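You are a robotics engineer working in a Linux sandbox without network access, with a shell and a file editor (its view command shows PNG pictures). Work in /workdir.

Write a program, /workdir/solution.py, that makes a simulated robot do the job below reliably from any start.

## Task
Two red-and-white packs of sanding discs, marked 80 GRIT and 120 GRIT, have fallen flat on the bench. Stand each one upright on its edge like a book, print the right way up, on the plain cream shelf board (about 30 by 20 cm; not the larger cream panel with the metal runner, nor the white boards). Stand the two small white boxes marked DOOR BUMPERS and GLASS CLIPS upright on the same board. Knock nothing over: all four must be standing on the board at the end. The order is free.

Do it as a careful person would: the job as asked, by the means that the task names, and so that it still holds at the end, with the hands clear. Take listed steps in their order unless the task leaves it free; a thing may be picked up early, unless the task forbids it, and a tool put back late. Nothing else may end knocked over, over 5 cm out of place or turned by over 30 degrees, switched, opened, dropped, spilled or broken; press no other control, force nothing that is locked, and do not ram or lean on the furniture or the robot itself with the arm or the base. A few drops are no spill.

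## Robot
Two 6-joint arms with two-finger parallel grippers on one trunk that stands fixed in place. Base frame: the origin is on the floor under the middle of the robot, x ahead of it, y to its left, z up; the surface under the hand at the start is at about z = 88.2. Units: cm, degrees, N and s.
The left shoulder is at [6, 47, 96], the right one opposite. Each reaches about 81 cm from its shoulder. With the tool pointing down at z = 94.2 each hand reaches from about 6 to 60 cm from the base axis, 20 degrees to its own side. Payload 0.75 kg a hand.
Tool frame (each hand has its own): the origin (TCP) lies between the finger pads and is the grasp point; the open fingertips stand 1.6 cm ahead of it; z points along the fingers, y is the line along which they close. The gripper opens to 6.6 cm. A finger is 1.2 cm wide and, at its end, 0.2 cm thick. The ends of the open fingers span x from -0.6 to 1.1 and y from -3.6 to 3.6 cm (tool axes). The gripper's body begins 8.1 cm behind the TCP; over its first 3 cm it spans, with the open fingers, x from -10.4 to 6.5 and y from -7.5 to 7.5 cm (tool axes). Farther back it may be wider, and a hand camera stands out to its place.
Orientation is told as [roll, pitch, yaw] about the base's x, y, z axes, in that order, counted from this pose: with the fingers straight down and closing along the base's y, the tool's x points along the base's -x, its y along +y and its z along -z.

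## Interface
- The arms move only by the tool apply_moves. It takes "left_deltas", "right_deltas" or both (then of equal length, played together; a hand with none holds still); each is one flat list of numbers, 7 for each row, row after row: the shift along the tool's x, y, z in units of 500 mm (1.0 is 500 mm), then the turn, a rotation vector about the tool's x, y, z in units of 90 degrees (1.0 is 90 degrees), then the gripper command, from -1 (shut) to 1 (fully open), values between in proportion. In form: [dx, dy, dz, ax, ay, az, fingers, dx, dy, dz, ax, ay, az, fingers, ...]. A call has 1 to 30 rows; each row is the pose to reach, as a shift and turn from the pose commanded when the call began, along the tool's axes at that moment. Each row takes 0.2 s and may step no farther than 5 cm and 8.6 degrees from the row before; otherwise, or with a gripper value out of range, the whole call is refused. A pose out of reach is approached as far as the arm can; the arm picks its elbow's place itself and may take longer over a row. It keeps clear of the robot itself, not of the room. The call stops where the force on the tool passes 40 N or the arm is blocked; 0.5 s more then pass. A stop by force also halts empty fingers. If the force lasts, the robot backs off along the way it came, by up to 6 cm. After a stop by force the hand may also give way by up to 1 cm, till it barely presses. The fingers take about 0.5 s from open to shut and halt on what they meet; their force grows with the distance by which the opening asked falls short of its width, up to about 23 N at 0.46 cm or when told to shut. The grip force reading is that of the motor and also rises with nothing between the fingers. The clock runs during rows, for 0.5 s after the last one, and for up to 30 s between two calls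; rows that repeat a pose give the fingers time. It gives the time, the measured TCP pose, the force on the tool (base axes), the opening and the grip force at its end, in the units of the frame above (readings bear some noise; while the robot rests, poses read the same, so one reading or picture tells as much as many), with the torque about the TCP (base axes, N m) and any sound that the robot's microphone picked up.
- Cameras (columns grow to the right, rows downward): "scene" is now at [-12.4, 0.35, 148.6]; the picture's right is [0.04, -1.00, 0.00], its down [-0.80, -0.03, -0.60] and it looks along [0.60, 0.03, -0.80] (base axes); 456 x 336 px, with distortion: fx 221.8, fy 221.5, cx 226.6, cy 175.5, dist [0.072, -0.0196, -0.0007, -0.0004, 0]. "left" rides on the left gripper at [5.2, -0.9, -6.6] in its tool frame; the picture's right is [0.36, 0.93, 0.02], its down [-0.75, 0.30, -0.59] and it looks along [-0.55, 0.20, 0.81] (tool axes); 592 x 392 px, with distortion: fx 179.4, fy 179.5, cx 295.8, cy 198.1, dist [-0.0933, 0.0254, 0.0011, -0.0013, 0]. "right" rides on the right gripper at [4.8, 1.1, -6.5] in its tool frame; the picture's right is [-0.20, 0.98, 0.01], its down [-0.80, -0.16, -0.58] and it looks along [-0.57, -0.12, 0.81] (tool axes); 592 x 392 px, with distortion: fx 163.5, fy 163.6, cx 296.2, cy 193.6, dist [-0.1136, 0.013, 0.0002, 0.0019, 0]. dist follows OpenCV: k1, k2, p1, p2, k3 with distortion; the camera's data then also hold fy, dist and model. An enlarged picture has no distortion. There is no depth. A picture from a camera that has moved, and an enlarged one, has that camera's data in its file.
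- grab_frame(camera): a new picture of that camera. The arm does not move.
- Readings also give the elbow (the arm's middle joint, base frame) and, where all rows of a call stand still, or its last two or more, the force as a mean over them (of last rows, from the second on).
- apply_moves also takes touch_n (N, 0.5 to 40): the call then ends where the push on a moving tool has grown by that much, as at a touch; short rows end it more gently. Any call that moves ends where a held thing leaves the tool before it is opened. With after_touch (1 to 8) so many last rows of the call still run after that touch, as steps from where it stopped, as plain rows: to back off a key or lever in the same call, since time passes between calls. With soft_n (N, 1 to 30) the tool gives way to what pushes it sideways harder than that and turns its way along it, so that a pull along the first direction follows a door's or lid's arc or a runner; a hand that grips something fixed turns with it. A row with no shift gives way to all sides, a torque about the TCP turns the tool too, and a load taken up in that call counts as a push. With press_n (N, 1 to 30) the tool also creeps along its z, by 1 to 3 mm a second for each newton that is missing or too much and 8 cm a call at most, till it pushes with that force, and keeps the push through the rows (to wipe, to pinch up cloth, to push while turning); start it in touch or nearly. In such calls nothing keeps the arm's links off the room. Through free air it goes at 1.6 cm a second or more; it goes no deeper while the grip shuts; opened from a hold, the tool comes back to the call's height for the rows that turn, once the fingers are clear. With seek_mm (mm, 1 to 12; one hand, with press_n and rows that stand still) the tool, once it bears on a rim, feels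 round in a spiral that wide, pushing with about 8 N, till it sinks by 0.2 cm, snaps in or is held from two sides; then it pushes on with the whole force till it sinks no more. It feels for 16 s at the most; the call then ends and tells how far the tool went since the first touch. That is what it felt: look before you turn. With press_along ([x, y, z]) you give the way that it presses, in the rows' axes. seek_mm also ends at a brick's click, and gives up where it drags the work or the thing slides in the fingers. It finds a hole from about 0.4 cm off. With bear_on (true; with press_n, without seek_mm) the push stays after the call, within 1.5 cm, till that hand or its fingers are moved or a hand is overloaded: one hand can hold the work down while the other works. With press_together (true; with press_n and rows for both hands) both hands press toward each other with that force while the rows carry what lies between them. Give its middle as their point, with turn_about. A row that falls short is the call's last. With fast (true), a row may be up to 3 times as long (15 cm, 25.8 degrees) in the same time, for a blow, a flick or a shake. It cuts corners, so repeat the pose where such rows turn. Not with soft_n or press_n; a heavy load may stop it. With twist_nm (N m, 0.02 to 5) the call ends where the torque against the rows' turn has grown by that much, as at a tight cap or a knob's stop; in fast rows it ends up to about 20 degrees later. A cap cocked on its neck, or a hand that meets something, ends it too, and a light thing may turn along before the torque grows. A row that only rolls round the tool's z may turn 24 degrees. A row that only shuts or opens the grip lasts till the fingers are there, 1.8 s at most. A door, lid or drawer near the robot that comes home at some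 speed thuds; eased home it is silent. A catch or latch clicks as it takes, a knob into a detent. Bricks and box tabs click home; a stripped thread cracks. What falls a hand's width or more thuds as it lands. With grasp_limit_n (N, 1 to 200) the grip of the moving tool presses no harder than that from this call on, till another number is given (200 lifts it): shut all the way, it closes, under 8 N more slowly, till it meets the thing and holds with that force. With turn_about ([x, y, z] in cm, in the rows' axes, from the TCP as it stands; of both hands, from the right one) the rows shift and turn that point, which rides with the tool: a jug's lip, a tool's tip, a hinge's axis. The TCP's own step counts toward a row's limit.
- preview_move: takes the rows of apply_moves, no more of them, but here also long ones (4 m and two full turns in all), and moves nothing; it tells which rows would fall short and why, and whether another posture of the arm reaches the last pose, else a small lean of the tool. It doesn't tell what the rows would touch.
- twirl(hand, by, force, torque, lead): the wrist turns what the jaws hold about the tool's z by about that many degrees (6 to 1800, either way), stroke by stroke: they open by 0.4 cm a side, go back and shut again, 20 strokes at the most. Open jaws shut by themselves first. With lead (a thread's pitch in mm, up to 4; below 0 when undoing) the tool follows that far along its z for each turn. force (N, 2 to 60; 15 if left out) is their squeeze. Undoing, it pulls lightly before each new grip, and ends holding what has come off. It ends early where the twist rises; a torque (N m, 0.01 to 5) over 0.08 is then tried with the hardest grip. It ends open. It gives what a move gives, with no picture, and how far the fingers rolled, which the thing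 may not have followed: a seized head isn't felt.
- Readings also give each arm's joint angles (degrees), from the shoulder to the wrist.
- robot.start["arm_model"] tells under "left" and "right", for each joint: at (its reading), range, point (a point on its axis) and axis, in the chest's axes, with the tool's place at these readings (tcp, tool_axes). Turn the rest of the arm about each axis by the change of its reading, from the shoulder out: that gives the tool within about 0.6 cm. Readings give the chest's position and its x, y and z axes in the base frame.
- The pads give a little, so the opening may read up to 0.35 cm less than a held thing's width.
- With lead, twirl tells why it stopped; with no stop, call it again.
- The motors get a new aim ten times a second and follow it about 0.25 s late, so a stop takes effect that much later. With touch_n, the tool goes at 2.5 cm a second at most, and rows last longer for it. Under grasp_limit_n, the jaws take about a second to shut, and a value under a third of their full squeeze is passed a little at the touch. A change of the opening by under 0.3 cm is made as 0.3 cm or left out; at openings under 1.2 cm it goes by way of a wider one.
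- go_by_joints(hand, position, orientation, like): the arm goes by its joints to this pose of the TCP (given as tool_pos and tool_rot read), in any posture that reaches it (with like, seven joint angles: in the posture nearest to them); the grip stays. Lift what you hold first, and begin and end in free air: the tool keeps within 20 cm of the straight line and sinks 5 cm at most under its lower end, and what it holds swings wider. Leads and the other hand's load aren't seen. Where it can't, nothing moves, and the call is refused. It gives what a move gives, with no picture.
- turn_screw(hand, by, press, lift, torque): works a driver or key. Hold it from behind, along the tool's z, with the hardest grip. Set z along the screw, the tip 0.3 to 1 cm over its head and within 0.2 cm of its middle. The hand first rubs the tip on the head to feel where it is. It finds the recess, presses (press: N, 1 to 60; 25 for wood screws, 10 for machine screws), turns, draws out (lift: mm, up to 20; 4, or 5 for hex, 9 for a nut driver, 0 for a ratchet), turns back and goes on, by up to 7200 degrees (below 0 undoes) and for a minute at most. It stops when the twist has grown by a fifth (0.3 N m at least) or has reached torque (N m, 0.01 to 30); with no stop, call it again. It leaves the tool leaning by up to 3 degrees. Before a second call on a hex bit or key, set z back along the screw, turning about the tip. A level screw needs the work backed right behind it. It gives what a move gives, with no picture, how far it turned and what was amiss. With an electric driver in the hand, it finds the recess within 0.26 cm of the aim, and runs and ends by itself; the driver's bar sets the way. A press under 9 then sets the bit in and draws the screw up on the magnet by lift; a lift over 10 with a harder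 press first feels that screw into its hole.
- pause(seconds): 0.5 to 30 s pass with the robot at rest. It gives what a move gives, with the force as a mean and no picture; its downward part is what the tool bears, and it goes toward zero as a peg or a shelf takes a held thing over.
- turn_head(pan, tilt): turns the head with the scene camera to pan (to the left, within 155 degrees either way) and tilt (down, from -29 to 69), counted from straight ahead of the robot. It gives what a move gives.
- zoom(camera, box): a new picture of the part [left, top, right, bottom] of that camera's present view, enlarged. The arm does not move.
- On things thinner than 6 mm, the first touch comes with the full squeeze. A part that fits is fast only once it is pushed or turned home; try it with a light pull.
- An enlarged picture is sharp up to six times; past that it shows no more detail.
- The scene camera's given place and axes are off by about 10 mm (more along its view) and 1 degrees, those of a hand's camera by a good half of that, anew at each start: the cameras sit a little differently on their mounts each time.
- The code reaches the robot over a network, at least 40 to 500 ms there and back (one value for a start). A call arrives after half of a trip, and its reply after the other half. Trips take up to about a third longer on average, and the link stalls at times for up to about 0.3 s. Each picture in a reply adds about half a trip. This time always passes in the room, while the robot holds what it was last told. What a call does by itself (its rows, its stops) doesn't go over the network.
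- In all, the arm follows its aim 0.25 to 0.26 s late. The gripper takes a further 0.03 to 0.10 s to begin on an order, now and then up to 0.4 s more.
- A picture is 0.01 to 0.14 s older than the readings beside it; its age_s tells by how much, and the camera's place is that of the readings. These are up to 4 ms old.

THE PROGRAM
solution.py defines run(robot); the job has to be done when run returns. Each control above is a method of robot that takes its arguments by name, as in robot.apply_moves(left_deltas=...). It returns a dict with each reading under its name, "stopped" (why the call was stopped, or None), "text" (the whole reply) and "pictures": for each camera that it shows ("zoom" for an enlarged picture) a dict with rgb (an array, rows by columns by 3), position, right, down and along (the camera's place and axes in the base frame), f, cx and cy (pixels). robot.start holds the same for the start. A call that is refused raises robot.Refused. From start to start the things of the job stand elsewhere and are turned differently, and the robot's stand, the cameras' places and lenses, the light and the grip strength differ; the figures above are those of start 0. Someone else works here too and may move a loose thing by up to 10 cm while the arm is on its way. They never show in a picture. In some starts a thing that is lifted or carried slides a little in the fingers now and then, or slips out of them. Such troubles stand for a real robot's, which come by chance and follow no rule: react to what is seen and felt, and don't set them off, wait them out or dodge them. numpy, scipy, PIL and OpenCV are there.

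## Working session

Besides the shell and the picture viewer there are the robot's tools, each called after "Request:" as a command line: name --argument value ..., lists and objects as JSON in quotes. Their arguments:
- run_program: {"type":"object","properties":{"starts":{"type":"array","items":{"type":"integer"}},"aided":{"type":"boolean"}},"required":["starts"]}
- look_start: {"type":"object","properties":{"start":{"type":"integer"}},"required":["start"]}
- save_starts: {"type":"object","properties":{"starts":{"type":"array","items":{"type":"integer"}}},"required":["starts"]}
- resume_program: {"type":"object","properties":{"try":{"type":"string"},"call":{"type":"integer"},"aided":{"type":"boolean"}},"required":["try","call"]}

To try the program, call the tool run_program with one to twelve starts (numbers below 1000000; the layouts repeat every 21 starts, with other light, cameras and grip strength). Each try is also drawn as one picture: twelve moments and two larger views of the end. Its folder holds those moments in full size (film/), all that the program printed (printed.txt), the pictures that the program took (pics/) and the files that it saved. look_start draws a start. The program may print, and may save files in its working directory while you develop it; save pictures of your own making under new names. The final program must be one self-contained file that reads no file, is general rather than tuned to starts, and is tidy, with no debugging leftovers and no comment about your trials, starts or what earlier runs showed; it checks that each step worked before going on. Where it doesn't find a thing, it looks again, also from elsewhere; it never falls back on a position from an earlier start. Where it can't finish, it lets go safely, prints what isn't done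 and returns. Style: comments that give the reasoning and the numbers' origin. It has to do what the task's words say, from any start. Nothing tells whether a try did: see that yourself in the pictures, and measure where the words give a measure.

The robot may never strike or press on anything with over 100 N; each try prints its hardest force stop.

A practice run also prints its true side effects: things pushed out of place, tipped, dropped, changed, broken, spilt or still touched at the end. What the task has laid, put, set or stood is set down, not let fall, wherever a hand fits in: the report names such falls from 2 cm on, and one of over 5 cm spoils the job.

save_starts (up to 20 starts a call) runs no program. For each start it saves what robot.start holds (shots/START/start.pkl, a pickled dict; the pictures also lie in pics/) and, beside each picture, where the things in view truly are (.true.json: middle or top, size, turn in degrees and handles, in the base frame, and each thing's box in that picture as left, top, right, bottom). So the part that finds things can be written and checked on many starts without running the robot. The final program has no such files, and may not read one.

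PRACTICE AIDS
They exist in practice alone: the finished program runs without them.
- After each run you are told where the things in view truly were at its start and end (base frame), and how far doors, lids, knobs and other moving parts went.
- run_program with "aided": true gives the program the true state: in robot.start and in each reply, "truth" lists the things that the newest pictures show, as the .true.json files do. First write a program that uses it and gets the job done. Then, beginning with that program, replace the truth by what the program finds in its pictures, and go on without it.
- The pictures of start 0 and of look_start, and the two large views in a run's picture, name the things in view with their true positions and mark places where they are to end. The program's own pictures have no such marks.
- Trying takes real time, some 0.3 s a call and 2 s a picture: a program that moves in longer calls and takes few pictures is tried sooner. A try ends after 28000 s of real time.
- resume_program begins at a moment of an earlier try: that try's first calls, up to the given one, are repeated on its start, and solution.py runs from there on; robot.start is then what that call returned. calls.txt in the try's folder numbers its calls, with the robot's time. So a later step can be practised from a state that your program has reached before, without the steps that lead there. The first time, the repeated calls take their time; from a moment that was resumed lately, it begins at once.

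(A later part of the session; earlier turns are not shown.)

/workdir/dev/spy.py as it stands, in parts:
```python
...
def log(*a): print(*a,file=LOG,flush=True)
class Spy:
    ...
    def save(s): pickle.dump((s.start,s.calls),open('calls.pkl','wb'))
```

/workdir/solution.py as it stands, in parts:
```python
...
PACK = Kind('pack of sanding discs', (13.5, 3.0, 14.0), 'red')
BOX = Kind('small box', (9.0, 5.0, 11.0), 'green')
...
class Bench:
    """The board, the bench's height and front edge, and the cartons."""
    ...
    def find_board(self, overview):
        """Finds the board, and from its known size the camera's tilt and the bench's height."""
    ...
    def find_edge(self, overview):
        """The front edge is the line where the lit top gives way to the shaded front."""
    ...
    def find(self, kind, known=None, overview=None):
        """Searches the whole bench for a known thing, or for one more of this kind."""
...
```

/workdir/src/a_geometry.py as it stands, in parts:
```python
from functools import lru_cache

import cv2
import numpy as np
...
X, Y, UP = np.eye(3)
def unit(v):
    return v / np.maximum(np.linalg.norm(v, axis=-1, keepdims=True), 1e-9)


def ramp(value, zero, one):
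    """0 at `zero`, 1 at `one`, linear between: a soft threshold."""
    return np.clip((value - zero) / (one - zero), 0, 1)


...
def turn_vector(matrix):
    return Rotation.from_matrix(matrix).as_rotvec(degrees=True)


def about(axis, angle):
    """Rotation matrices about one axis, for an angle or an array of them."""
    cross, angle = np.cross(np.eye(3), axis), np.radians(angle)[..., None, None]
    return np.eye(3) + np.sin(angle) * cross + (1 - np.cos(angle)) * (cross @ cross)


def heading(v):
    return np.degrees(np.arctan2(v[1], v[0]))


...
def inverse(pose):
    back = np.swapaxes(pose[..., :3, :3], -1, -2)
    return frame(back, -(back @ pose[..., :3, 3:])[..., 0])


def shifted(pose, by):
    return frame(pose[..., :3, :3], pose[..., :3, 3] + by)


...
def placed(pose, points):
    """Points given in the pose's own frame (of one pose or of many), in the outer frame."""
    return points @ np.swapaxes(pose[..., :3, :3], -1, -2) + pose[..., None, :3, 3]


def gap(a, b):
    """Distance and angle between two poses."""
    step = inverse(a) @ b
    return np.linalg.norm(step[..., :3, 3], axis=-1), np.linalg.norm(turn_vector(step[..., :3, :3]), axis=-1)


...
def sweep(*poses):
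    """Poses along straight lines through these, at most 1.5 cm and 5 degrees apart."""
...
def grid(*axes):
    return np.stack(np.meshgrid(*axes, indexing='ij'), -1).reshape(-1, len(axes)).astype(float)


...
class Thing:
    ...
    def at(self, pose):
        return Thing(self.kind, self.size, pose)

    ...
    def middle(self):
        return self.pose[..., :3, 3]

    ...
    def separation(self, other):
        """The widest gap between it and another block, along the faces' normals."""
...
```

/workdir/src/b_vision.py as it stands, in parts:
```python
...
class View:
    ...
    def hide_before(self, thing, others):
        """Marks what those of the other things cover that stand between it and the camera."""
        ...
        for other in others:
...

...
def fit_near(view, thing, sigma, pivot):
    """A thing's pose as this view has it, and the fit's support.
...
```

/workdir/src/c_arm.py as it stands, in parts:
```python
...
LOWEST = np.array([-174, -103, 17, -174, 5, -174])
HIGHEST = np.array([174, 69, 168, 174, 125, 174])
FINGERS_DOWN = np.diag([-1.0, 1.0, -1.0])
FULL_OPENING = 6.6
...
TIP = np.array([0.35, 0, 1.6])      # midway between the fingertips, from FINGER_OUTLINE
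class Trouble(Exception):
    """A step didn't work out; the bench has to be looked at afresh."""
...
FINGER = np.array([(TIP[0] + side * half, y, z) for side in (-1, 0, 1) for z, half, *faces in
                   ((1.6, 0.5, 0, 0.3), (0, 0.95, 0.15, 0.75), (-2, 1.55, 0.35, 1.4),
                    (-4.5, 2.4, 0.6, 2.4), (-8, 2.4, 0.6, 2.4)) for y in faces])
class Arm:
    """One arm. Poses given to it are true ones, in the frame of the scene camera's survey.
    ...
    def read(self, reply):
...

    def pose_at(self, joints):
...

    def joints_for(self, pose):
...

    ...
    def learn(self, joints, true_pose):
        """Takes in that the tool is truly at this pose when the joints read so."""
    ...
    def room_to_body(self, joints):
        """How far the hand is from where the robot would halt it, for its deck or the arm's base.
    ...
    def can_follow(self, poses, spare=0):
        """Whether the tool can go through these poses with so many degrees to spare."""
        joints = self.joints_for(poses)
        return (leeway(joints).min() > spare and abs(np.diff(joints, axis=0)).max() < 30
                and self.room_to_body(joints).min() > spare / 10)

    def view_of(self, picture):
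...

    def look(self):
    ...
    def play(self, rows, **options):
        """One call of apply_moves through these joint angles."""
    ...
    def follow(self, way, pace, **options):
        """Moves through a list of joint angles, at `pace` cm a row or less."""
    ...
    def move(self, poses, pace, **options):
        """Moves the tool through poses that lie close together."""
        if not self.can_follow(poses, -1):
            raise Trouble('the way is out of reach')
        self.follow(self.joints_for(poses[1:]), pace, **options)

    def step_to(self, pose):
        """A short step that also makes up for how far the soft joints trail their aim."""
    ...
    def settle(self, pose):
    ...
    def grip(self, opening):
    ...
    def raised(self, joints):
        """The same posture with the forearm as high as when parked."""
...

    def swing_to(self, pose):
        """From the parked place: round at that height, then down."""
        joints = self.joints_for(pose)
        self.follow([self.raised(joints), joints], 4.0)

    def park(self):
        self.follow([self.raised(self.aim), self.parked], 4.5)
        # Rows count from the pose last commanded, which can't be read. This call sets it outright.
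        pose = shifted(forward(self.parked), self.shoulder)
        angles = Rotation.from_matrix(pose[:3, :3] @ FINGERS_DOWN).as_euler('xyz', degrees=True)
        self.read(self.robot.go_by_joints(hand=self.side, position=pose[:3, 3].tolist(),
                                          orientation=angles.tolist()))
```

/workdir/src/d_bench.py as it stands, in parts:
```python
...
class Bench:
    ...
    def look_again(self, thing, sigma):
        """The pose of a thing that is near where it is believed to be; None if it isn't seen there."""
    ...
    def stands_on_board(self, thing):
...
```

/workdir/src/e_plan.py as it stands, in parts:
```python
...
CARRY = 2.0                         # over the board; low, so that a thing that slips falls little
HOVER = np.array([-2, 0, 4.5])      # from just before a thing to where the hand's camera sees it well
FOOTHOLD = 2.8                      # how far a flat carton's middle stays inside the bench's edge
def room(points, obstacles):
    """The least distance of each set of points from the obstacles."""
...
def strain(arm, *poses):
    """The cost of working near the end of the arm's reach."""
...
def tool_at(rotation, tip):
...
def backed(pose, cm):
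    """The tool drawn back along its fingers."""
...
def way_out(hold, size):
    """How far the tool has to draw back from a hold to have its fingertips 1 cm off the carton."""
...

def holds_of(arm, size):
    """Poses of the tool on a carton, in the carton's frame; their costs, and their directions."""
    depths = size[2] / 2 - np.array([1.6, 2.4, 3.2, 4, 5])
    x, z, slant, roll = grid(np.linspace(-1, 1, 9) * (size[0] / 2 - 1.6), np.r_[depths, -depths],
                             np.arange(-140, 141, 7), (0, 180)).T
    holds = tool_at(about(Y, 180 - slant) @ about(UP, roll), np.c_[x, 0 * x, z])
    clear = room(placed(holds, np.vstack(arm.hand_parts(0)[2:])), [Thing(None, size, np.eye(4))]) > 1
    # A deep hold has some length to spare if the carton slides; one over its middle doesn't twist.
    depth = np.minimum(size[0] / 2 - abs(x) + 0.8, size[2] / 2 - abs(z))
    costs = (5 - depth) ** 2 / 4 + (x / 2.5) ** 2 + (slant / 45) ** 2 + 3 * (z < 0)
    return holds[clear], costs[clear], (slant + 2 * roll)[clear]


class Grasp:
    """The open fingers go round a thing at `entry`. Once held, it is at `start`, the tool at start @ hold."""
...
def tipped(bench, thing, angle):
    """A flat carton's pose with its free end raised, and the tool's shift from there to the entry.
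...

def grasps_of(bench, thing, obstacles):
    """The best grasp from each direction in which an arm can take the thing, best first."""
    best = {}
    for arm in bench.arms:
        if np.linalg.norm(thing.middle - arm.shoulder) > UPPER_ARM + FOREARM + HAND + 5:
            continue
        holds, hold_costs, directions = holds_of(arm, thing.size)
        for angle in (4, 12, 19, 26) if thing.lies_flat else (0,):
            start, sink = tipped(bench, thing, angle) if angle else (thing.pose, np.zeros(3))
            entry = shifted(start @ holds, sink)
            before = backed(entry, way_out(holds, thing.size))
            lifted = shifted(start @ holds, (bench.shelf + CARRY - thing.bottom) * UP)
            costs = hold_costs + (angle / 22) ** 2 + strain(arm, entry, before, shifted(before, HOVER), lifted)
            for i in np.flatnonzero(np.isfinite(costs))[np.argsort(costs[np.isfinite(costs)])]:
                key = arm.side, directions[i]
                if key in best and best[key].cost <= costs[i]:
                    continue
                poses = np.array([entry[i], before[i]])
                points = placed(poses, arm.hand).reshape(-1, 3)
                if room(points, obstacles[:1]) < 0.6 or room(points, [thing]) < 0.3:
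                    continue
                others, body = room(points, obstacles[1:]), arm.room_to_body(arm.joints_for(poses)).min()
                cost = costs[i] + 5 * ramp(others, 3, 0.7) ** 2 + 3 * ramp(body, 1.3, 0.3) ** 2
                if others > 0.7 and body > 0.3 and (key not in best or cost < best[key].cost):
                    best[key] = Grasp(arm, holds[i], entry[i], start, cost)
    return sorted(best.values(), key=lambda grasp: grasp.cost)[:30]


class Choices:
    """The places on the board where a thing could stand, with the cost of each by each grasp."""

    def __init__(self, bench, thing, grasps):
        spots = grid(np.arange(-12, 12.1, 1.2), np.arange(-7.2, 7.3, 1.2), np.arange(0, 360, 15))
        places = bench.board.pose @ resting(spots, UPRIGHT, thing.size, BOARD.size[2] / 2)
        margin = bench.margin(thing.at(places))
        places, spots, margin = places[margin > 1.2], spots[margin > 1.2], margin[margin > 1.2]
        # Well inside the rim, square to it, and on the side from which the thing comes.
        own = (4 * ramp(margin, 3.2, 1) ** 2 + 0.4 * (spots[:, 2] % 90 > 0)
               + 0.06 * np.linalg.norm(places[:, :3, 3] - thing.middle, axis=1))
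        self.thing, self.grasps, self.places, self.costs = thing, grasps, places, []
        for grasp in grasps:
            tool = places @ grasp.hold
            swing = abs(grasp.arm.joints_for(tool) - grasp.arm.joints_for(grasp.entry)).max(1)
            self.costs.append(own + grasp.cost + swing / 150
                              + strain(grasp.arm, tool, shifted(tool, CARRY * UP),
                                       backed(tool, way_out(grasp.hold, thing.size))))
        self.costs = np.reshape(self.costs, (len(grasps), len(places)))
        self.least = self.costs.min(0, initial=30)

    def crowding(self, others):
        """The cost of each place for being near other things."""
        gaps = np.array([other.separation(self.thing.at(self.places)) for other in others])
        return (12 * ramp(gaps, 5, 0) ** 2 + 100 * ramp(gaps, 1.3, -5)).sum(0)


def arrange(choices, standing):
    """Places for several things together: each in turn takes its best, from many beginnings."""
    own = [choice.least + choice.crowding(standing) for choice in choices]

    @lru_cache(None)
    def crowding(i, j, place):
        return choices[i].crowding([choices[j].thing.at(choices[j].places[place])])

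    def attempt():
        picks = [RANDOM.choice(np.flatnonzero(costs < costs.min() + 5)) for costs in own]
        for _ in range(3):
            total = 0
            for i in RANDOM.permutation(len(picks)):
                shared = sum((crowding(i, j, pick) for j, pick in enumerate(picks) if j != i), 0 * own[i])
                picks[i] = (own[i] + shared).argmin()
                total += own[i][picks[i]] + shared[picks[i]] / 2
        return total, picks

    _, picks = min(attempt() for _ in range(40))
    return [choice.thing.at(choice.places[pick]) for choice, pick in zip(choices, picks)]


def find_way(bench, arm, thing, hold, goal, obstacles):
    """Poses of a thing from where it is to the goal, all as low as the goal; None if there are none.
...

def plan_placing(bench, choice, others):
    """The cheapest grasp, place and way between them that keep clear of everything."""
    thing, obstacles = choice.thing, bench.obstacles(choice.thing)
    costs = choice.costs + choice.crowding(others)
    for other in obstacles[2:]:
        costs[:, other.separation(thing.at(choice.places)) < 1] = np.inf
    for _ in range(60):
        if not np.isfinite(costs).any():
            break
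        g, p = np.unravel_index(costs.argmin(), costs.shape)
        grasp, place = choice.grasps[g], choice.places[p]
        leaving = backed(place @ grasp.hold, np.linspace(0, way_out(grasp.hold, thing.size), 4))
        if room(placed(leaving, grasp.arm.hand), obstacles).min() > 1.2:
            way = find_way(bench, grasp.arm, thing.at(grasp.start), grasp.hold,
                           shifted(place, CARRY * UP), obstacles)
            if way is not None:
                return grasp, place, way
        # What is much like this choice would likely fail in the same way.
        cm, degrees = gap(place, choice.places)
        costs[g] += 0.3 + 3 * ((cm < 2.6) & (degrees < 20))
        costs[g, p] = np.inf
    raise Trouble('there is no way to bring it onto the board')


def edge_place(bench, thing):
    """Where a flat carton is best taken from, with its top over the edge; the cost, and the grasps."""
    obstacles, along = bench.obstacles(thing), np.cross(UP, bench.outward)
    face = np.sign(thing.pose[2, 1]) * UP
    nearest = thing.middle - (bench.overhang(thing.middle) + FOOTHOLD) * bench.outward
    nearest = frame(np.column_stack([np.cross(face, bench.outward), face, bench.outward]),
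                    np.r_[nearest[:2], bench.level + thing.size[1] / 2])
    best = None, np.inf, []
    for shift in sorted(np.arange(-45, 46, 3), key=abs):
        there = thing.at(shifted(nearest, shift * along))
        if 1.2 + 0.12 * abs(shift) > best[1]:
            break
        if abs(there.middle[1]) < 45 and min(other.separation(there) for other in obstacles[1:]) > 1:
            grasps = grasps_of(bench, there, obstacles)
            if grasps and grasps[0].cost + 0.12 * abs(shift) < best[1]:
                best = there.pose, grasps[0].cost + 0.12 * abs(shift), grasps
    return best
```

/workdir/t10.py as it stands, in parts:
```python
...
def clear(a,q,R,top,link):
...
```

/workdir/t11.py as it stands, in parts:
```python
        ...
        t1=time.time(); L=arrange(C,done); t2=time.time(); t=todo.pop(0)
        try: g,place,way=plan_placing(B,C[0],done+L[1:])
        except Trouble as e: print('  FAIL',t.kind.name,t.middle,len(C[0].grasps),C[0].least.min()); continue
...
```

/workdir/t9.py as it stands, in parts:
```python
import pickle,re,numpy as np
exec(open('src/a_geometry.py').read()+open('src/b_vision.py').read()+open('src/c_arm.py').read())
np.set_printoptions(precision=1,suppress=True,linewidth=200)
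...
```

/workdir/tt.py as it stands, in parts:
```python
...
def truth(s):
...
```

```bash
cd /workdir && sleep 30; cat v/a.txt
```

```text
== 0 [38.8 -1.  89.1]
   small [57.2 21.5] 20 l slant 21 tip [0.  0.9] pitch 90 cost 0.2 spare 18.0 n 23 gap [] margin 2.5 t [6.4 0.4 0. ]
   small [ 43.8 -24.6] 30 r slant -35 tip [0.  0.9] pitch 90 cost 0.6 spare 17.0 n 18 gap [4.2] margin 2.5 t [5.9 0.1 0. ]
   drag [-1.9 -0.  -0. ]
   pack  [ 26.5 -27.9] 26 r slant 14 tip [0.  3.7] pitch 19 cost 1.7 spare 21.0 n 56 gap [4.3 4.3] margin 2.6 t [5.7 0.  0.1]
   drag [-1.7 -0.  -0. ]
   pack  [25.7 27.3] 29 l slant 7 tip [1.3 3.7] pitch 19 cost 1.9 spare 16.0 n 35 gap [ 4.3  4.3 18.4] margin 2.6 t [1.5 0.  0. ]
== 1 [39.5 -3.4 89.6]
   small [63.9 17.3] 6 l slant 35 tip [0.  0.1] pitch 90 cost 0.7 spare 15.0 n 25 gap [] margin 2.9 t [3.  0.4 0. ]
   small [ 44.6 -29.9] 30 r slant 21 tip [0.  0.1] pitch 90 cost 0.2 spare 14.0 n 19 gap [5.] margin 2.9 t [2.9 0.1 0. ]
   drag [-1.8  0.2 -0. ]
   pack  [31.4 23.8] 30 l slant -14 tip [0.  3.6] pitch 12 cost 1.5 spare 15.0 n 63 gap [5. 5.] margin 2.6 t [2.4 0.  0.1]
   drag [-1.8  0.2 -0. ]
   pack  [ 25.8 -29.9] 29 r slant 0 tip [0.  3.6] pitch 12 cost 1.1 spare 17.0 n 32 gap [ 5.   5.  18.4] margin 2.6 t [1.2 0.  0. ]
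== 2 [51.8 -9.9 89. ]
   small [69.5 13.5] 13 l slant 70 tip [-0.7  0.5] pitch 90 cost 3.7 spare 10.0 n 16 gap [] margin 2.9 t [3.3 0.4 0. ]
   small [ 56.9 -33.8] 25 r slant -28 tip [0.  0.5] pitch 90 cost 0.4 spare 15.0 n 17 gap [5.8] margin 3.1 t [2.9 0.2 0.1]
   drag [-1.5 -0.1  0. ]
   pack  [ 40.1 -34.7] 26 r slant 21 tip [0.  3.3] pitch 19 cost 1.8 spare 20.0 n 56 gap [16.5  5.7] margin 2.8 t [2.6 0.  0.1]
   drag [-1.5 -0.1  0. ]
   pack  [35.1 19.9] 30 r slant -35 tip [0.  3.3] pitch 19 cost 2.2 spare 9.0 n 26 gap [ 3.7  3.7 10.3] margin 1.4 t [1.2 0.  0.1]
== 3 [49.8 -0.1 89.3]
   small [60.1 28.2] 19 l slant -28 tip [0.  0.5] pitch 90 cost 0.4 spare 15.0 n 15 gap [] margin 2.9 t [2.9 0.4 0. ]
   small [ 48.8 -31. ] 28 r slant -42 tip [0.  0.5] pitch 90 cost 0.9 spare 13.0 n 21 gap [7.] margin 3.1 t [2.7 0.2 0. ]
   drag [-2.4  0.1 -0.1]
   pack  [35.7 27.2] 30 l slant -21 tip [0.  3.4] pitch 12 cost 0.9 spare 16.0 n 49 gap [3.7 3.7] margin 1.4 t [2.2 0.  0.1]
   drag [-2.4  0.1 -0.1]
   pack  [ 32.4 -26.7] 30 r slant 28 tip [0.  3.4] pitch 19 cost 1.4 spare 13.0 n 56 gap [16.4  4.4  8.2] margin 2.8 t [1.2 0.  0.1]
== 4 [34.  -6.5 88.1]
   small [54.3 19.9] 25 l slant 21 tip [0.  0.1] pitch 90 cost 0.2 spare 17.0 n 26 gap [] margin 2.9 t [12.5  0.4  0. ]
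   small [ 42.5 -29.2] 30 r slant -7 tip [0.  0.1] pitch 90 cost 0.0 spare 19.0 n 17 gap [4.9] margin 2.8 t [12.   0.1  0. ]
   drag [-2.4  0.   0. ]
   pack  [25.4 18.8] 30 l slant 7 tip [0.  3.4] pitch 26 cost 2.1 spare 15.0 n 32 gap [5.2 5.2] margin 2.8 t [11.3  0.   0. ]
   drag [-2.3  3.   0. ]
   pack  [ 24.4 -32.2] 14 r slant 14 tip [0.  4.2] pitch 26 cost 3.0 spare 21.0 n 31 gap [ 5.2  5.2 18.8] margin 2.8 t [7.1 0.  0. ]
== 5 [42.4  4.7 88. ]
   small [67.4 24.9] 13 l slant 56 tip [-0.7  0.3] pitch 90 cost 5.8 spare 3.0 n 29 gap [] margin 2.8 t [10.7  0.4  0.8]
   small [ 51.1 -30. ] 30 r slant -28 tip [0.  0.3] pitch 90 cost 0.4 spare 15.0 n 42 gap [4.7] margin 2.8 t [10.6  0.1  0.1]
   drag [-2.1 -2.8 -0.1]
   pack  [32.  30.3] 18 l slant -7 tip [1.3 2.9] pitch 26 cost 2.5 spare 20.0 n 30 gap [4.9 4.9] margin 2.6 t [10.1  0.   0. ]
   drag [-1.9  0.2 -0.1]
   pack  [ 27.7 -20.5] 30 r slant -21 tip [0.  3.7] pitch 26 cost 3.4 spare 15.0 n 33 gap [ 4.9  4.9 18.5] margin 2.7 t [4.3 0.  0. ]
== 6 [37.5 -3.1 88.1]
   small [55.9 19.3] 26 l slant -35 tip [0.  0.6] pitch 90 cost 0.6 spare 16.0 n 16 gap [] margin 2.6 t [14.6  0.4  0. ]
   small [ 47.9 -19.6] 30 r slant 14 tip [0.  0.6] pitch 90 cost 0.1 spare 17.0 n 9 gap [4.5] margin 2.6 t [14.5  0.1  0. ]
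   drag [-2.1 -0.  -0.1]
   pack  [ 26.9 -30. ] 17 r slant 7 tip [0.  3.1] pitch 26 cost 2.0 spare 15.0 n 48 gap [4.7 4.7] margin 3.1 t [13.7  0.   0.1]
   drag [-2.1 -0.  -0.1]
   pack  [26.3 24. ] 29 l slant 0 tip [0.  3.1] pitch 26 cost 1.8 spare 11.0 n 51 gap [13.1 13.1  5.3] margin 1.4 t [5.7 0.  0.1]
== 7 [40.3  8.6 88.5]
   small [75.9 24.5] 14 l slant 63 tip [-0.7  0.3] pitch 90 cost 2.2 spare 2.0 n 29 gap [] margin 2.2 t [9.6 0.4 0.1]
  FAIL small box [ 50.2 -14.1  93. ] 22 2.6644461496457157
   drag [-1.6  0.2 -0. ]
   pack  [36.1 36.7] 19 l slant -28 tip [0.  3.4] pitch 19 cost 1.9 spare 17.0 n 33 gap [12.] margin 3.6 t [8.9 0.  0. ]
   drag [-1.6  0.2 -0. ]
   pack  [ 30.5 -17. ] 30 l slant 21 tip [0.  3.4] pitch 26 cost 2.4 spare 16.0 n 16 gap [5.5 6.4] margin 3.6 t [5.6 0.  0.1]
== 8 [41.2 -7.1 89.9]
   small [55.9 24.8] 22 l slant 56 tip [0.  0.5] pitch 90 cost 1.9 spare 14.0 n 20 gap [] margin 2.7 t [2.7 0.4 0. ]
   small [ 45.6 -28.3] 30 r slant 21 tip [0.  0.5] pitch 90 cost 0.2 spare 19.0 n 16 gap [4.6] margin 2.7 t [2.4 0.1 0. ]
   drag [-2.   0.2  0. ]
   pack  [34.3 27.7] 28 l slant -28 tip [0. 4.] pitch 12 cost 1.5 spare 14.0 n 60 gap [11.9 11.9] margin 2.6 t [1.9 0.  0. ]
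   drag [-2.2  0.2  0. ]
  FAIL pack of sanding discs [ 29.  -26.4  90.6] 30 2.1556279183259313
== 9 [40.   3.  88.1]
  FAIL small box [63.  21.7 92.4] 0 30.0
   small [ 54.  -28.2] 29 r slant -21 tip [0.  0.2] pitch 90 cost 0.2 spare 16.0 n 19 gap [] margin 2.8 t [11.   0.2  0. ]
   drag [-1.8 -0.1 -0.1]
   pack  [ 33.2 -21.2] 30 r slant 14 tip [0.  2.8] pitch 26 cost 1.9 spare 17.0 n 49 gap [5.8] margin 3.6 t [10.9  0.   0. ]
   drag [-1.8 -3.1 -0.1]
   pack  [31.6 29.8] 25 l slant 0 tip [1.2 2.8] pitch 26 cost 2.0 spare 16.0 n 31 gap [12.3  7.5] margin 2.8 t [7.3 0.  0. ]
== 10 [42.8  7.5 88.7]
   small [67.6 30.3] 19 l slant 35 tip [0.  0.2] pitch 90 cost 0.7 spare 14.0 n 18 gap [] margin 2.4 t [8.4 0.4 0. ]
   small [ 48.4 -14. ] 25 r slant -56 tip [0.  0.2] pitch 90 cost 1.7 spare 11.0 n 13 gap [4.9] margin 2.8 t [8.6 0.2 0. ]
   drag [-1.8  0.   0. ]
   pack  [32.4 33.5] 19 l slant -14 tip [0.  2.9] pitch 26 cost 1.8 spare 19.0 n 48 gap [6.3 5.1] margin 3.3 t [8. 0. 0.]
   drag [-1.9  0.   0. ]
   pack  [ 32.1 -21. ] 30 r slant 21 tip [-1.3  2.9] pitch 26 cost 2.3 spare 7.0 n 54 gap [14.7 13.5  5.5] margin 1.6 t [4.7 0.  0.1]
```

View /workdir/v/b.png

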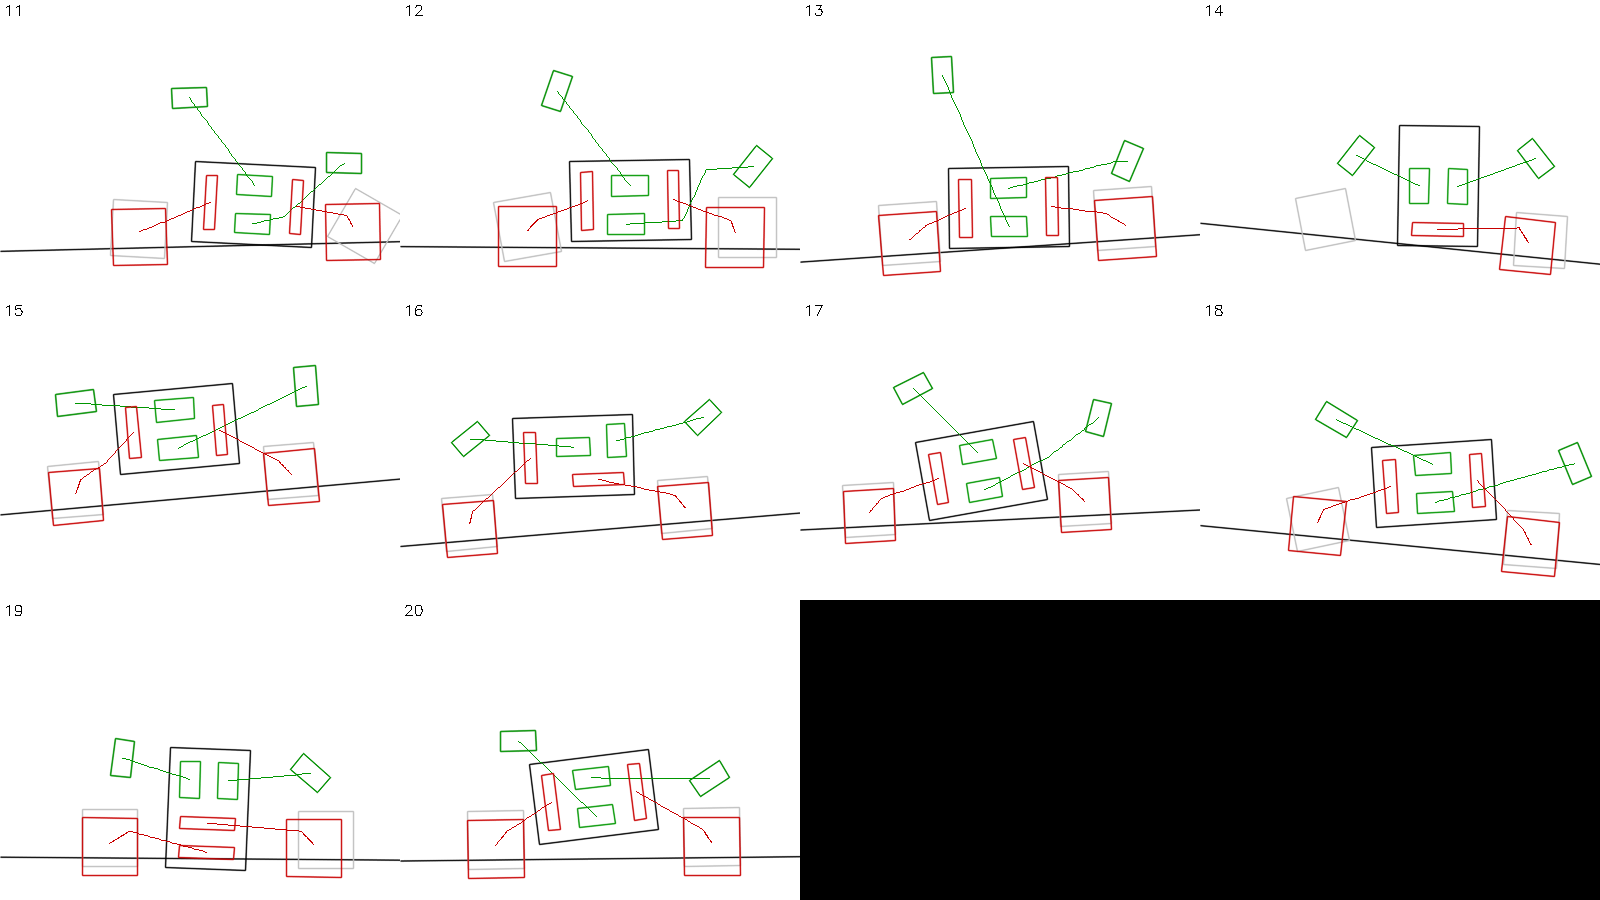

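```bash
cd /workdir && python3 - <<'E'
from tt import truth
for s in (9,30,11,32,18,39,5,26):
    print(s,[(t['centre'],t['yaw']) for t in truth(s) if 'kit box' in t['name'] or 'shelf' in t['name']])
p='src/e_plan.py'; s=open(p).read()
a=s.index('def grasps_of'); b=s.index('class Choices')
s=s[:a]+'''def grasps_of(bench, thing, obstacles):
    """The best grasp from each direction in which an arm can take the thing, best first."""
    best = {}
    for arm, angle in product(bench.arms, (4, 12, 19, 26) if thing.lies_flat else (0,)):
        holds, costs, directions = holds_of(arm, tuple(thing.size))
        start, sink = tipped(bench, thing, angle) if angle else (thing.pose, np.zeros(3))
        entry = shifted(start @ holds, sink)
        before = backed(entry, way_out(holds, thing.size))
        lifted = shifted(start @ holds, (bench.shelf + CARRY - thing.bottom) * UP)
        costs = costs + (angle / 22) ** 2 + strain(arm, entry, before, shifted(before, HOVER), lifted)
        left = np.flatnonzero(np.isfinite(costs))
        fingers = placed(entry[left], arm.hand[:2 * len(FINGER)])
        left = left[(room(fingers, [bench.top]) > 0.6) & (room(fingers, [thing]) > 0.3)]
        poses = np.array([entry[left], before[left]])
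        body = arm.room_to_body(arm.joints_for(poses)).min(0)
        hand = room(placed(poses, arm.hand), obstacles[1:]).min(0)
        under = room(placed(poses[0], arm.hand[2 * len(FINGER):]), [bench.top])
        costs[left] += 5 * ramp(np.minimum(hand, under), 3, 0.7) ** 2 + 3 * ramp(body, 1.3, 0.3) ** 2
        for i in left[(np.minimum(hand, under) > 0.7) & (body > 0.3)]:
            key = arm.side, directions[i]
            if key not in best or costs[i] < best[key].cost:
                best[key] = Grasp(arm, holds[i], entry[i], start, costs[i])
    return sorted(best.values(), key=lambda grasp: grasp.cost)[:30]


'''+s[b:]
s=s.replace('''def holds_of(arm, size):
    """Poses of the tool on a carton, in the carton's frame; their costs, and their directions."""
''','''@lru_cache(None)
def holds_of(arm, size):
    """Poses of the tool on a carton, in the carton's frame; their costs, and their directions."""
''')
a=s.index('    def crowding(self, others)'); b=s.index('    def attempt():')
s=s[:a]+'''    def crowding(self, other, earlier):
        """The cost of each place for being near another thing, and for one's barring the other's way.

        `other` is that thing now and at its place; `earlier` tells whether it gets there first.
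        """
        mine = self.thing, self.thing.at(self.places)
        (_, barring), (start, goal) = (other, mine) if earlier else (mine, other)
        way, aside = (goal.middle - start.middle)[..., :2], (barring.middle - start.middle)[..., :2]
        share = np.clip((way * aside).sum(-1) / ((way * way).sum(-1) + 1e-6), 0, 1)
        barred = ramp(np.linalg.norm(aside - share[..., None] * way, axis=-1), 8, 3)
        space = other[1].separation(mine[1])
        return 12 * ramp(space, 5, 0) ** 2 + 100 * ramp(space, 1.3, -5) + 3 * barred


def arrange(choices, standing):
    """The cost of each place for the first thing, with room left for those that follow.

    From many beginnings, each thing in turn takes the place that is best for it.
    """
    fixed = [sum(choice.crowding((other, other), True) for other in standing) for choice in choices]
    own = [choice.least + costs for choice, costs in zip(choices, fixed)]

    @lru_cache(None)
    def crowding(i, j, place):
        return choices[i].crowding((choices[j].thing, choices[j].thing.at(choices[j].places[place])), j < i)

'''+s[b:]
s=s.replace('''    return [choice.thing.at(choice.places[pick]) for choice, pick in zip(choices, picks)]''','''    return fixed[0] + sum(crowding(0, j, pick) for j, pick in enumerate(picks) if j)''')
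a=s.index('def plan_placing'); b=s.index('def edge_place')
s=s[:a]+'''def plan_placing(bench, choice, crowding):
    """The cheapest grasp, place and way between them that keep clear of everything."""
    thing, obstacles = choice.thing, bench.obstacles(choice.thing)
    free = np.min([other.separation(thing.at(choice.places)) for other in obstacles[2:]], axis=0, initial=9) > 1
    for height in (CARRY, OVER_ALL):
        costs = np.where(free, choice.costs + crowding, np.inf)
        for _ in range(40):
            if not np.isfinite(costs).any():
                break
            g, p = np.unravel_index(costs.argmin(), costs.shape)
            grasp, place = choice.grasps[g], choice.places[p]
            leaving = backed(place @ grasp.hold, np.linspace(0, way_out(grasp.hold, thing.size), 4))
            if room(placed(leaving, grasp.arm.hand), obstacles).min() > 1.2:
                way = find_way(bench, grasp.arm, thing.at(grasp.start), grasp.hold,
                               shifted(place, height * UP), obstacles)
                if way is not None:
                    return grasp, place, way
            # What is much like this choice would likely fail in the same way.
            alike = gap(place, choice.places)[0] < 3
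            costs += 0.7 * alike
            costs[g] += 0.3 + 2 * alike
            costs[g, p] = np.inf
    raise Trouble('there is no way to bring it onto the board')


'''+s[b:]
s=s.replace('''HOVER = np''','''OVER_ALL = 18.0                     # over the tallest carton, for when there is no way round
HOVER = np''')
s+='''def plan_sliding(bench, thing, goal):
    """An arm, where its open fingertips bear on a flat carton, and the carton's way to the goal."""
    # They bear behind its middle, so that it can't see-saw over the bench's edge.
    face = np.sign(thing.pose[2, 1]) * thing.size[1] / 2
    spot = placed(thing.pose, np.array([[0, face, -1.8]]))[0]
    yaw, slant = grid(np.arange(0, 360, 15), np.arange(-45, 46, 15)).T
    tools = tool_at(about(UP, heading(thing.pose[:3, 2]) + yaw) @ about(Y, 180 - slant), spot)
    holds = inverse(thing.pose) @ tools
    costs = np.array([strain(arm, tools, shifted(tools, UP + HOVER), goal @ holds) + (slant / 20) ** 2
                      + abs(np.sin(np.radians(yaw))) + abs(arm.joints_for(tools)[:, 5]) / 200
                      for arm in bench.arms])
    for k in np.argsort(costs, axis=None)[:min(12, np.isfinite(costs).sum())]:
        arm, hold = bench.arms[k // len(holds)], holds[k % len(holds)]
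        way = find_way(bench, arm, thing, hold, goal, bench.obstacles(thing))
        if way is not None:
            return arm, hold, way
    raise Trouble('there is no way to slide it to the edge')


'''
open(p,'w').write(s)
s=open('src/a_geometry.py').read().replace("from functools import lru_cache\n","from functools import lru_cache\nfrom itertools import product\n"); open('src/a_geometry.py','w').write(s)

p='src/c_arm.py'; s=open(p).read()
s=s.replace('''        self.follow(self.joints_for(poses[1:]), pace, **options)
''','''        joints = self.joints_for(poses)
        lead = STICTION * np.clip(20 * unit(np.diff(joints, axis=0)), -1, 1) - SAG
        self.follow(np.clip(joints[1:] + lead, LOWEST, HIGHEST), pace, **options)
''')
s=s.replace('''FINGERS_DOWN = ''','''# From readings set against commands: each joint sags by so much, and trails by so much more or less.
SAG, STICTION = np.array([0, 0.8, 0.4, 0, 0, 0]), np.array([0.2, 0.7, 0.5, 0.2, 0.25, 0.2])
FINGERS_DOWN = ''',1)
a=s.index('    def swing_to'); b=s.index('    def park')
s=s[:a]+'''    def way_up(self, pose):
        """From a pose to 12 cm over it, or as high as the arm reaches."""
        ways = (sweep(pose, shifted(pose, cm * UP)) for cm in (12, 8, 4))
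        return next((way for way in ways if self.can_follow(way, 2)), sweep(pose, pose))

    def swing_to(self, pose):
        """From the parked place: round at that height, then down."""
        joints = self.joints_for(self.way_up(pose)[::-1])
        self.follow([self.raised(joints[0]), *joints], 4.0)

'''+s[b:]
s=s.replace('''        self.follow([self.raised(self.aim), self.parked], 4.5)
''','''        joints = self.joints_for(self.way_up(self.pose_at(self.aim)))
        self.follow([*joints, self.raised(joints[-1]), self.parked], 4.5)
''')
open(p,'w').write(s)
s=open('t11.py').read().replace("done+L[1:]","L"); open('t11.py','w').write(s)
E
cat > src/f_job.py <<'E'
# ----------------------------------------------------------------------------------------------
# The job.
# ----------------------------------------------------------------------------------------------

# How far a pose may be off, as three shifts and three turns.
SLID = (1, 1, 0.02, 0.1, 0.1, 4)            # a thing that rests on the bench or the board
IN_HAND = (1, 1, 1, 4, 4, 4)
ARM_UNKNOWN = (1.5, 1.5, 1.5, 4, 4, 4)
ARM_SIGHTED = (0.3, 0.3, 0.3, 1, 1, 1)


def sight(bench, arm, thing, sigma):
    """Checks that a thing is still in its place, and corrects the arm by where its camera sees it."""
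    view = arm.look()
    view.hide_before(thing, bench.things)
    seen, support = fit_near(view, thing, sigma, arm.pose[:3, 3])
    now = bench.look_again(thing, SLID)
    if now is None:     # gone, or only hidden behind the arm
        moved = support < 0.7 or gap(seen, thing.pose)[0] > 2
    else:
        moved = gap(now, thing.pose)[0] > 0.6 or gap(now, thing.pose)[1] > 4
    if moved:
        raise Trouble('it has moved')
    if support > 0.7:
        arm.learn(arm.joints, thing.pose @ inverse(seen) @ arm.pose)
    return support > 0.7


def come_before(bench, arm, thing, pose):
    arm.swing_to(shifted(pose, HOVER))
    sighted = sight(bench, arm, thing, ARM_UNKNOWN)
    if not sighted:
        raise Trouble("the hand's camera doesn't see it")
    arm.move(sweep(arm.pose, pose), 1.5)
    arm.settle(pose)
    sight(bench, arm, thing, ARM_SIGHTED)
    arm.settle(pose)


def slide(bench, thing, goal):
    arm, hold, way = plan_sliding(bench, thing, goal)
    touch = thing.pose @ hold
    come_before(bench, arm, thing, shifted(touch, UP))
    arm.step_to(shifted(touch, 0.2 * UP))
    arm.play(np.array([arm.aim] * 8), press_n=BEARING)
    arm.move(way @ hold, 0.6, press_n=BEARING)
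    arm.move(sweep(arm.pose, shifted(arm.pose, 3 * UP)), 1.0)
    arm.park()


def take(bench, thing, grasp):
    arm, before = grasp.arm, backed(grasp.entry, way_out(grasp.hold, thing.size))
    come_before(bench, arm, thing, before)
    way_in = sweep(before, grasp.entry)
    if not arm.can_follow(way_in):
        raise Trouble('the grasp is out of reach')
    for pose in way_in[1:]:
        arm.step_to(pose)
        if gap(arm.pose, pose)[0] > 1.3 or -arm.force @ pose[:3, 2] > 22:
            raise Trouble('a finger has met something')
    if thing.lies_flat:
        arm.move(sweep(grasp.entry, grasp.start @ grasp.hold), 1.0)
    arm.grip(0)
    if not -0.8 < arm.opening - thing.size[1] < 0.8:
        raise Trouble('it is not between the fingers')


def lower_till_borne(arm, pose):
    """Lowers a held thing toward the tool's pose at which it should touch down, till it is felt to."""
    free = -np.inf
    for cm in np.arange(1.3, -1.5, -0.3):
        arm.step_to(shifted(pose, cm * UP))
        if cm > 0.5:
            free = max(free, arm.force[2])      # the joints' friction reads as 5 to 10 N
        if arm.force[2] > min(free + 5, 19):
            return


def stand_on_board(bench, thing, grasp, place, way):
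    arm, hold = grasp.arm, grasp.hold
    take(bench, thing, grasp)
    arm.move(sweep(arm.pose, way[0] @ hold), 1.0)
    arm.move(np.concatenate([way, sweep(way[-1], shifted(place, CARRY * UP))]) @ hold, 2.0)
    for _ in range(2):
        thing.pose = arm.pose @ inverse(hold)
        seen = bench.look_again(thing, IN_HAND)
        if seen is not None:
            thing.pose, hold = seen, inverse(seen) @ arm.pose
        arm.settle(shifted(place, CARRY * UP) @ hold)
    lower_till_borne(arm, place @ hold)
    thing.pose = place
    arm.grip(FULL_OPENING)
    arm.move(sweep(arm.pose, backed(arm.pose, way_out(hold, thing.size) + 1)), 1.2)
    arm.park()


BEARING = 3


def advance(bench, todo):
    """One step toward standing the first of these things on the board."""
    choices = []
    for thing in todo:
        grasps = grasps_of(bench, thing, bench.obstacles(thing))
        if thing.lies_flat:
            goal, cost, better = edge_place(bench, thing)
            if cost + 0.8 + 1.5 * thing.slides < (grasps[0].cost if grasps else np.inf):
                if not choices:
                    thing.slides += 1
                    return slide(bench, thing, goal)
                grasps = better
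        choices.append(Choices(bench, thing, grasps))
    crowding = arrange(choices, [thing for thing in bench.things if thing not in todo])
    stand_on_board(bench, todo[0], *plan_placing(bench, choices[0], crowding))


def get_clear(arm):
    if arm.aim is arm.parked or np.allclose(arm.aim, arm.parked):
        return
    try:
        if arm.asked == 0 and arm.opening > 1:
            lower_till_borne(arm, shifted(arm.pose, -2.5 * UP))
        arm.grip(FULL_OPENING)
        arm.move(sweep(arm.pose, backed(arm.pose, 5)), 1.2)
    except Trouble:
        pass
    arm.park()


def run(robot):
    arms = [Arm(robot, side) for side in ('left', 'right')]
    first = [(arm.joints, arm.pose, arm.view_of(robot.start['pictures'][arm.side])) for arm in arms]
    for arm in arms:
        arm.park()
    bench = Bench(robot, arms)
    overview = bench.overview()
    bench.find_board(overview)
    bench.find_edge(overview)
    for kind in (PACK, PACK, BOX, BOX):
        bench.things.append(bench.find(kind, None, overview))
        bench.things[-1].slides = 0
    for _ in range(12):
        todo = sorted((thing for thing in bench.things if not bench.stands_on_board(thing)),
                      key=lambda thing: (thing.kind is PACK, -thing.slides, -thing.middle[0]))
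        if not todo:
            break
        try:
            advance(bench, todo)
        except Trouble as trouble:
            print(f'The {todo[0].kind.name}: {trouble}.')
            for arm in arms:
                get_clear(arm)
        thing = todo[0]
        pose = bench.look_again(thing, SLID)
        if pose is None:
            found = bench.find(thing.kind, thing)
            if found is None:
                print('lost'); return
            pose = found.pose
        thing.pose = pose
E
cat > dev/trace.py <<'E'
import time as _t
def _f(v):
    if isinstance(v,Thing): return f"<{v.kind.name[:5] if v.kind else ''} {_f(v.pose)}>"
    if isinstance(v,np.ndarray) and v.shape==(4,4): return f"{v[:3,3]} yaw {heading(v[:3,0]):.1f} up {v[2,:3]}"
    if isinstance(v,np.ndarray) and v.size>8: return f"arr{v.shape}"
    if isinstance(v,Grasp):
        d=v.hold[:3,2]; return f"<{v.arm.side} slant {np.degrees(np.arctan2(d[0],-d[2])):.0f} tip {placed(v.hold,TIP[None])[0,::2]} pitch {np.degrees(np.arcsin(np.clip(v.start[2,2],-1,1))):.0f} cost {v.cost:.1f}>"
    if isinstance(v,Arm): return v.side
    if isinstance(v,(list,tuple)): return '('+', '.join(_f(x) for x in v[:4])+')'
    if isinstance(v,(float,np.floating)): return f'{v:.2f}'
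    if isinstance(v,(Bench,View,Choices)): return ''
    if isinstance(v,Kind): return v.name[:5]
    return str(v)
_S=[None]
def _wrap(owner,name,pre=False,post=None):
    if not (name in owner if isinstance(owner,dict) else hasattr(owner,name)): return
    f=owner[name] if isinstance(owner,dict) else getattr(owner,name)
    def g(*a,**k):
        if pre: log(f'[{len(_S[0].calls)}] >',name,*[_f(x) for x in a])
        try: r=f(*a,**k)
        except Trouble as e:
            if not getattr(e,'told',0): e.told=1; log(f'[{len(_S[0].calls)}] TROUBLE in',name,e)
            raise
        if post: log(f'[{len(_S[0].calls)}]  ',name,post(r,*a))
        return r
    if isinstance(owner,dict): owner[name]=g
    else: setattr(owner,name,g)
def _d(p,q): return f"{(p-q)[:3,3]} {turn_vector(p[:3,:3]@q[:3,:3].T).round(1)}"
for _n in ('slide','take','stand_on_board','get_clear','nudge','lower_till_borne','survey'): _wrap(globals(),_n,True)
for _n in ('sight','come_before','advance'): _wrap(globals(),_n)
for _n in ('plan_placing','plan_sliding','plan_nudge'): _wrap(globals(),_n,post=lambda r,*a:_f(r))
_wrap(globals(),'fit_near',post=lambda r,v,t,s,p:f"{'hand' if v.clear.shape[1]>500 else 'scene'} {t.kind.name[:5]} support {r[1]:.2f} {_d(r[0],t.pose)}")
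_wrap(globals(),'fit_mount',post=lambda r,*a:f"{r[1]:.2f}")
for _n in ('find','find_board','find_edge'): _wrap(Bench,_n,post=lambda r,*a:_f(r)+(str(r.size) if isinstance(r,Thing) else ''))
_wrap(Arm,'move',post=lambda r,a,P,*x:f"{_d(a.pose,P[-1])} F {a.force} w {a.opening} q {a.joints.round()}")
_wrap(Arm,'step_to',post=lambda r,a,P,*x:f"{_d(a.pose,P)} F {a.force} w {a.opening} z {a.pose[2,3]:.2f}")
_wrap(Arm,'grip',post=lambda r,a,*x:f"F {a.force} w {a.opening}")
_wrap(Arm,'play')
work=run
def run(robot):
    _S[0]=robot=Spy(robot); t=_t.time()
    try: work(robot)
    finally: robot.save(); log('real',_t.time()-t,'cpu',_t.process_time())
E
cat > mk.sh <<'E'
#!/bin/sh
cd /workdir; cat src/[a-z]_*.py dev/spy.py dev/trace.py "$@" > solution.py; python3 -m py_compile solution.py
E
chmod +x mk.sh; ./mk.sh
export OMP_NUM_THREADS=1; (python3 t11.py v/a.png 6 7 8 > v/a.txt 2>&1 &) ; timeout 550 python3 t11.py v/b.png 14 19 10 > v/b.txt 2>&1; sleep 5; cat v/a.txt v/b.txt
```

```text
9 [([40.0, 3.0, 88.1], -93.0), ([63.0, 21.7, 92.4], -128.0), ([54.0, -28.2, 92.4], -116.0)]
30 [([40.0, 3.0, 88.1], -93.0), ([63.0, 21.7, 92.4], -128.0), ([54.0, -28.2, 92.4], -116.0)]
11 [([35.1, -13.4, 88.4], 87.0), ([45.5, -36.0, 92.8], -92.0), ([61.8, 2.7, 92.8], -87.0)]
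32 [([35.1, -13.4, 88.4], 87.0), ([45.5, -36.0, 92.8], -92.0), ([61.8, 2.7, 92.8], -87.0)]
18 [([40.4, -8.5, 89.8], 94.0), ([45.4, -43.7, 94.4], 23.0), ([56.3, 15.9, 94.4], -121.0)]
39 [([40.4, -8.5, 89.8], 94.0), ([45.4, -43.7, 94.4], 23.0), ([56.3, 15.9, 94.4], -121.0)]
5 [([42.4, 4.7, 88.0], -89.0), ([51.1, -30.0, 92.5], 161.0), ([67.4, 24.9, 92.5], 41.0)]
26 [([42.4, 4.7, 88.0], -89.0), ([51.1, -30.0, 92.5], 161.0), ([67.4, 24.9, 92.5], 41.0)]
== 6 [37.5 -3.1 88.1]
   small [55.9 19.3] 26 l slant -35 tip [0.  0.6] pitch 90 cost 0.6 spare 15.0 n 15 gap [] margin 2.1 t [6.2 0.5 0. ]
   small [ 47.9 -19.6] 30 r slant 14 tip [0.  0.6] pitch 90 cost 0.1 spare 17.0 n 9 gap [4.5] margin 2.6 t [5.1 0.2 0. ]
   drag [-2.1 -0.  -0.1]
   pack  [ 26.9 -30. ] 17 r slant 7 tip [0.  3.1] pitch 26 cost 2.0 spare 15.0 n 54 gap [5.9 4.7] margin 3.1 t [4.7 0.  0.1]
   drag [-2.1 -0.  -0.1]
   pack  [26.3 24. ] 29 l slant 0 tip [0.  3.1] pitch 26 cost 1.8 spare 11.0 n 51 gap [14.3 13.1  5.3] margin 1.4 t [2.  0.  0.1]
== 7 [40.3  8.6 88.5]
   small [75.9 24.5] 14 l slant 63 tip [-0.7  0.3] pitch 90 cost 2.2 spare 5.0 n 30 gap [] margin 3.9 t [5.  0.6 0. ]
   small [ 50.2 -14.1] 23 r slant -35 tip [0.  0.3] pitch 90 cost 0.6 spare 18.0 n 11 gap [3.9] margin 1.8 t [4.3 0.2 0. ]
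   drag [-1.6  0.2 -0. ]
   pack  [36.1 36.7] 18 l slant -28 tip [0.  3.4] pitch 19 cost 1.9 spare 18.0 n 30 gap [ 4.8 17.5] margin 2.6 t [3.8 0.  0. ]
   drag [-1.6  0.2 -0. ]
   pack  [ 30.5 -17. ] 30 r slant 21 tip [0.  3.4] pitch 26 cost 2.5 spare 7.0 n 49 gap [5.6 3.6 8.8] margin 2.4 t [2.  0.  0.3]
== 8 [41.2 -7.1 89.9]
   small [55.9 24.8] 22 l slant 63 tip [0.  0.5] pitch 90 cost 2.2 spare 14.0 n 20 gap [] margin 2.1 t [2.9 0.5 0. ]
   small [ 45.6 -28.3] 30 r slant 21 tip [0.  0.5] pitch 90 cost 0.2 spare 19.0 n 16 gap [4.6] margin 2.7 t [2.2 0.2 0. ]
   drag [-2.   0.2  0. ]
   pack  [34.3 27.7] 28 l slant -42 tip [0. 4.] pitch 12 cost 2.0 spare 7.0 n 58 gap [5.9 4.7] margin 3.0 t [1.4 0.  0.1]
   drag [-2.2  0.2  0. ]
   pack  [ 29.  -26.4] 30 r slant 0 tip [0.  3.2] pitch 12 cost 0.5 spare 18.0 n 47 gap [14.3 13.1  5.2] margin 1.4 t [0.7 0.  0.1]
== 14 [39.7 -9.6 88.8]
   small [47.4 11. ] 13 l slant 21 tip [0.  0.4] pitch 90 cost 0.2 spare 16.0 n 18 gap [] margin 2.0 t [4.1 0.6 0. ]
   small [ 46.6 -33.9] 30 r slant 14 tip [0.  0.4] pitch 90 cost 0.1 spare 19.0 n 14 gap [11.1] margin 2.2 t [3.4 0.2 0. ]
   drag [-1.4  0.1 -0. ]
   pack  [30.  18.7] 30 r slant -28 tip [1.2 3.4] pitch 26 cost 3.5 spare 7.0 n 30 gap [5.5 5.6] margin 3.6 t [2.8 0.  0.1]
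   drag [-1.3  3.1 -0. ]
   pack  [ 24.8 -32. ] 20 r slant 7 tip [0.  3.4] pitch 19 cost 1.6 spare 19.0 n 33 gap [3.6 3.6 7.6] margin 2.4 t [2.1 0.  0. ]
== 19 [34.  -2.  88.8]
   small [46.7 19.3] 28 l slant -28 tip [0.  0.5] pitch 90 cost 0.4 spare 17.0 n 13 gap [] margin 2.1 t [3.9 0.6 0. ]
   small [ 42.9 -27.6] 30 r slant 14 tip [0.  0.6] pitch 90 cost 0.1 spare 17.0 n 15 gap [4.6] margin 2.7 t [3.  0.2 0. ]
   drag [-2.1  0.  -0. ]
   pack  [24.6 22.5] 30 l slant -7 tip [0.  3.2] pitch 19 cost 1.6 spare 16.0 n 50 gap [13.1 11.9] margin 2.7 t [2.3 0.  0. ]
   drag [-2.1  3.  -0. ]
   pack  [ 24.2 -28.5] 24 r slant 14 tip [0.  3.2] pitch 26 cost 1.7 spare 19.0 n 52 gap [4.7 3.5 5.4] margin 3.1 t [1.6 0.  0.1]
== 10 [42.8  7.5 88.7]
   small [67.6 30.3] 19 l slant 35 tip [0.  0.2] pitch 90 cost 0.7 spare 14.0 n 18 gap [] margin 2.4 t [5.1 0.5 0. ]
   small [ 48.4 -14. ] 25 r slant -56 tip [0.  0.2] pitch 90 cost 1.7 spare 11.0 n 13 gap [4.9] margin 2.8 t [4.  0.2 0. ]
   drag [-1.8  0.   0. ]
   pack  [32.4 33.5] 19 l slant -14 tip [0.  2.9] pitch 26 cost 1.8 spare 17.0 n 48 gap [5.1 3.9] margin 3.3 t [3.5 0.  0. ]
   drag [-1.9  0.   0. ]
   pack  [ 32.1 -21. ] 30 r slant 28 tip [0.  3.7] pitch 26 cost 2.6 spare 10.0 n 52 gap [13.5 12.3  5.5] margin 2.7 t [2.2 0.  0. ]
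```

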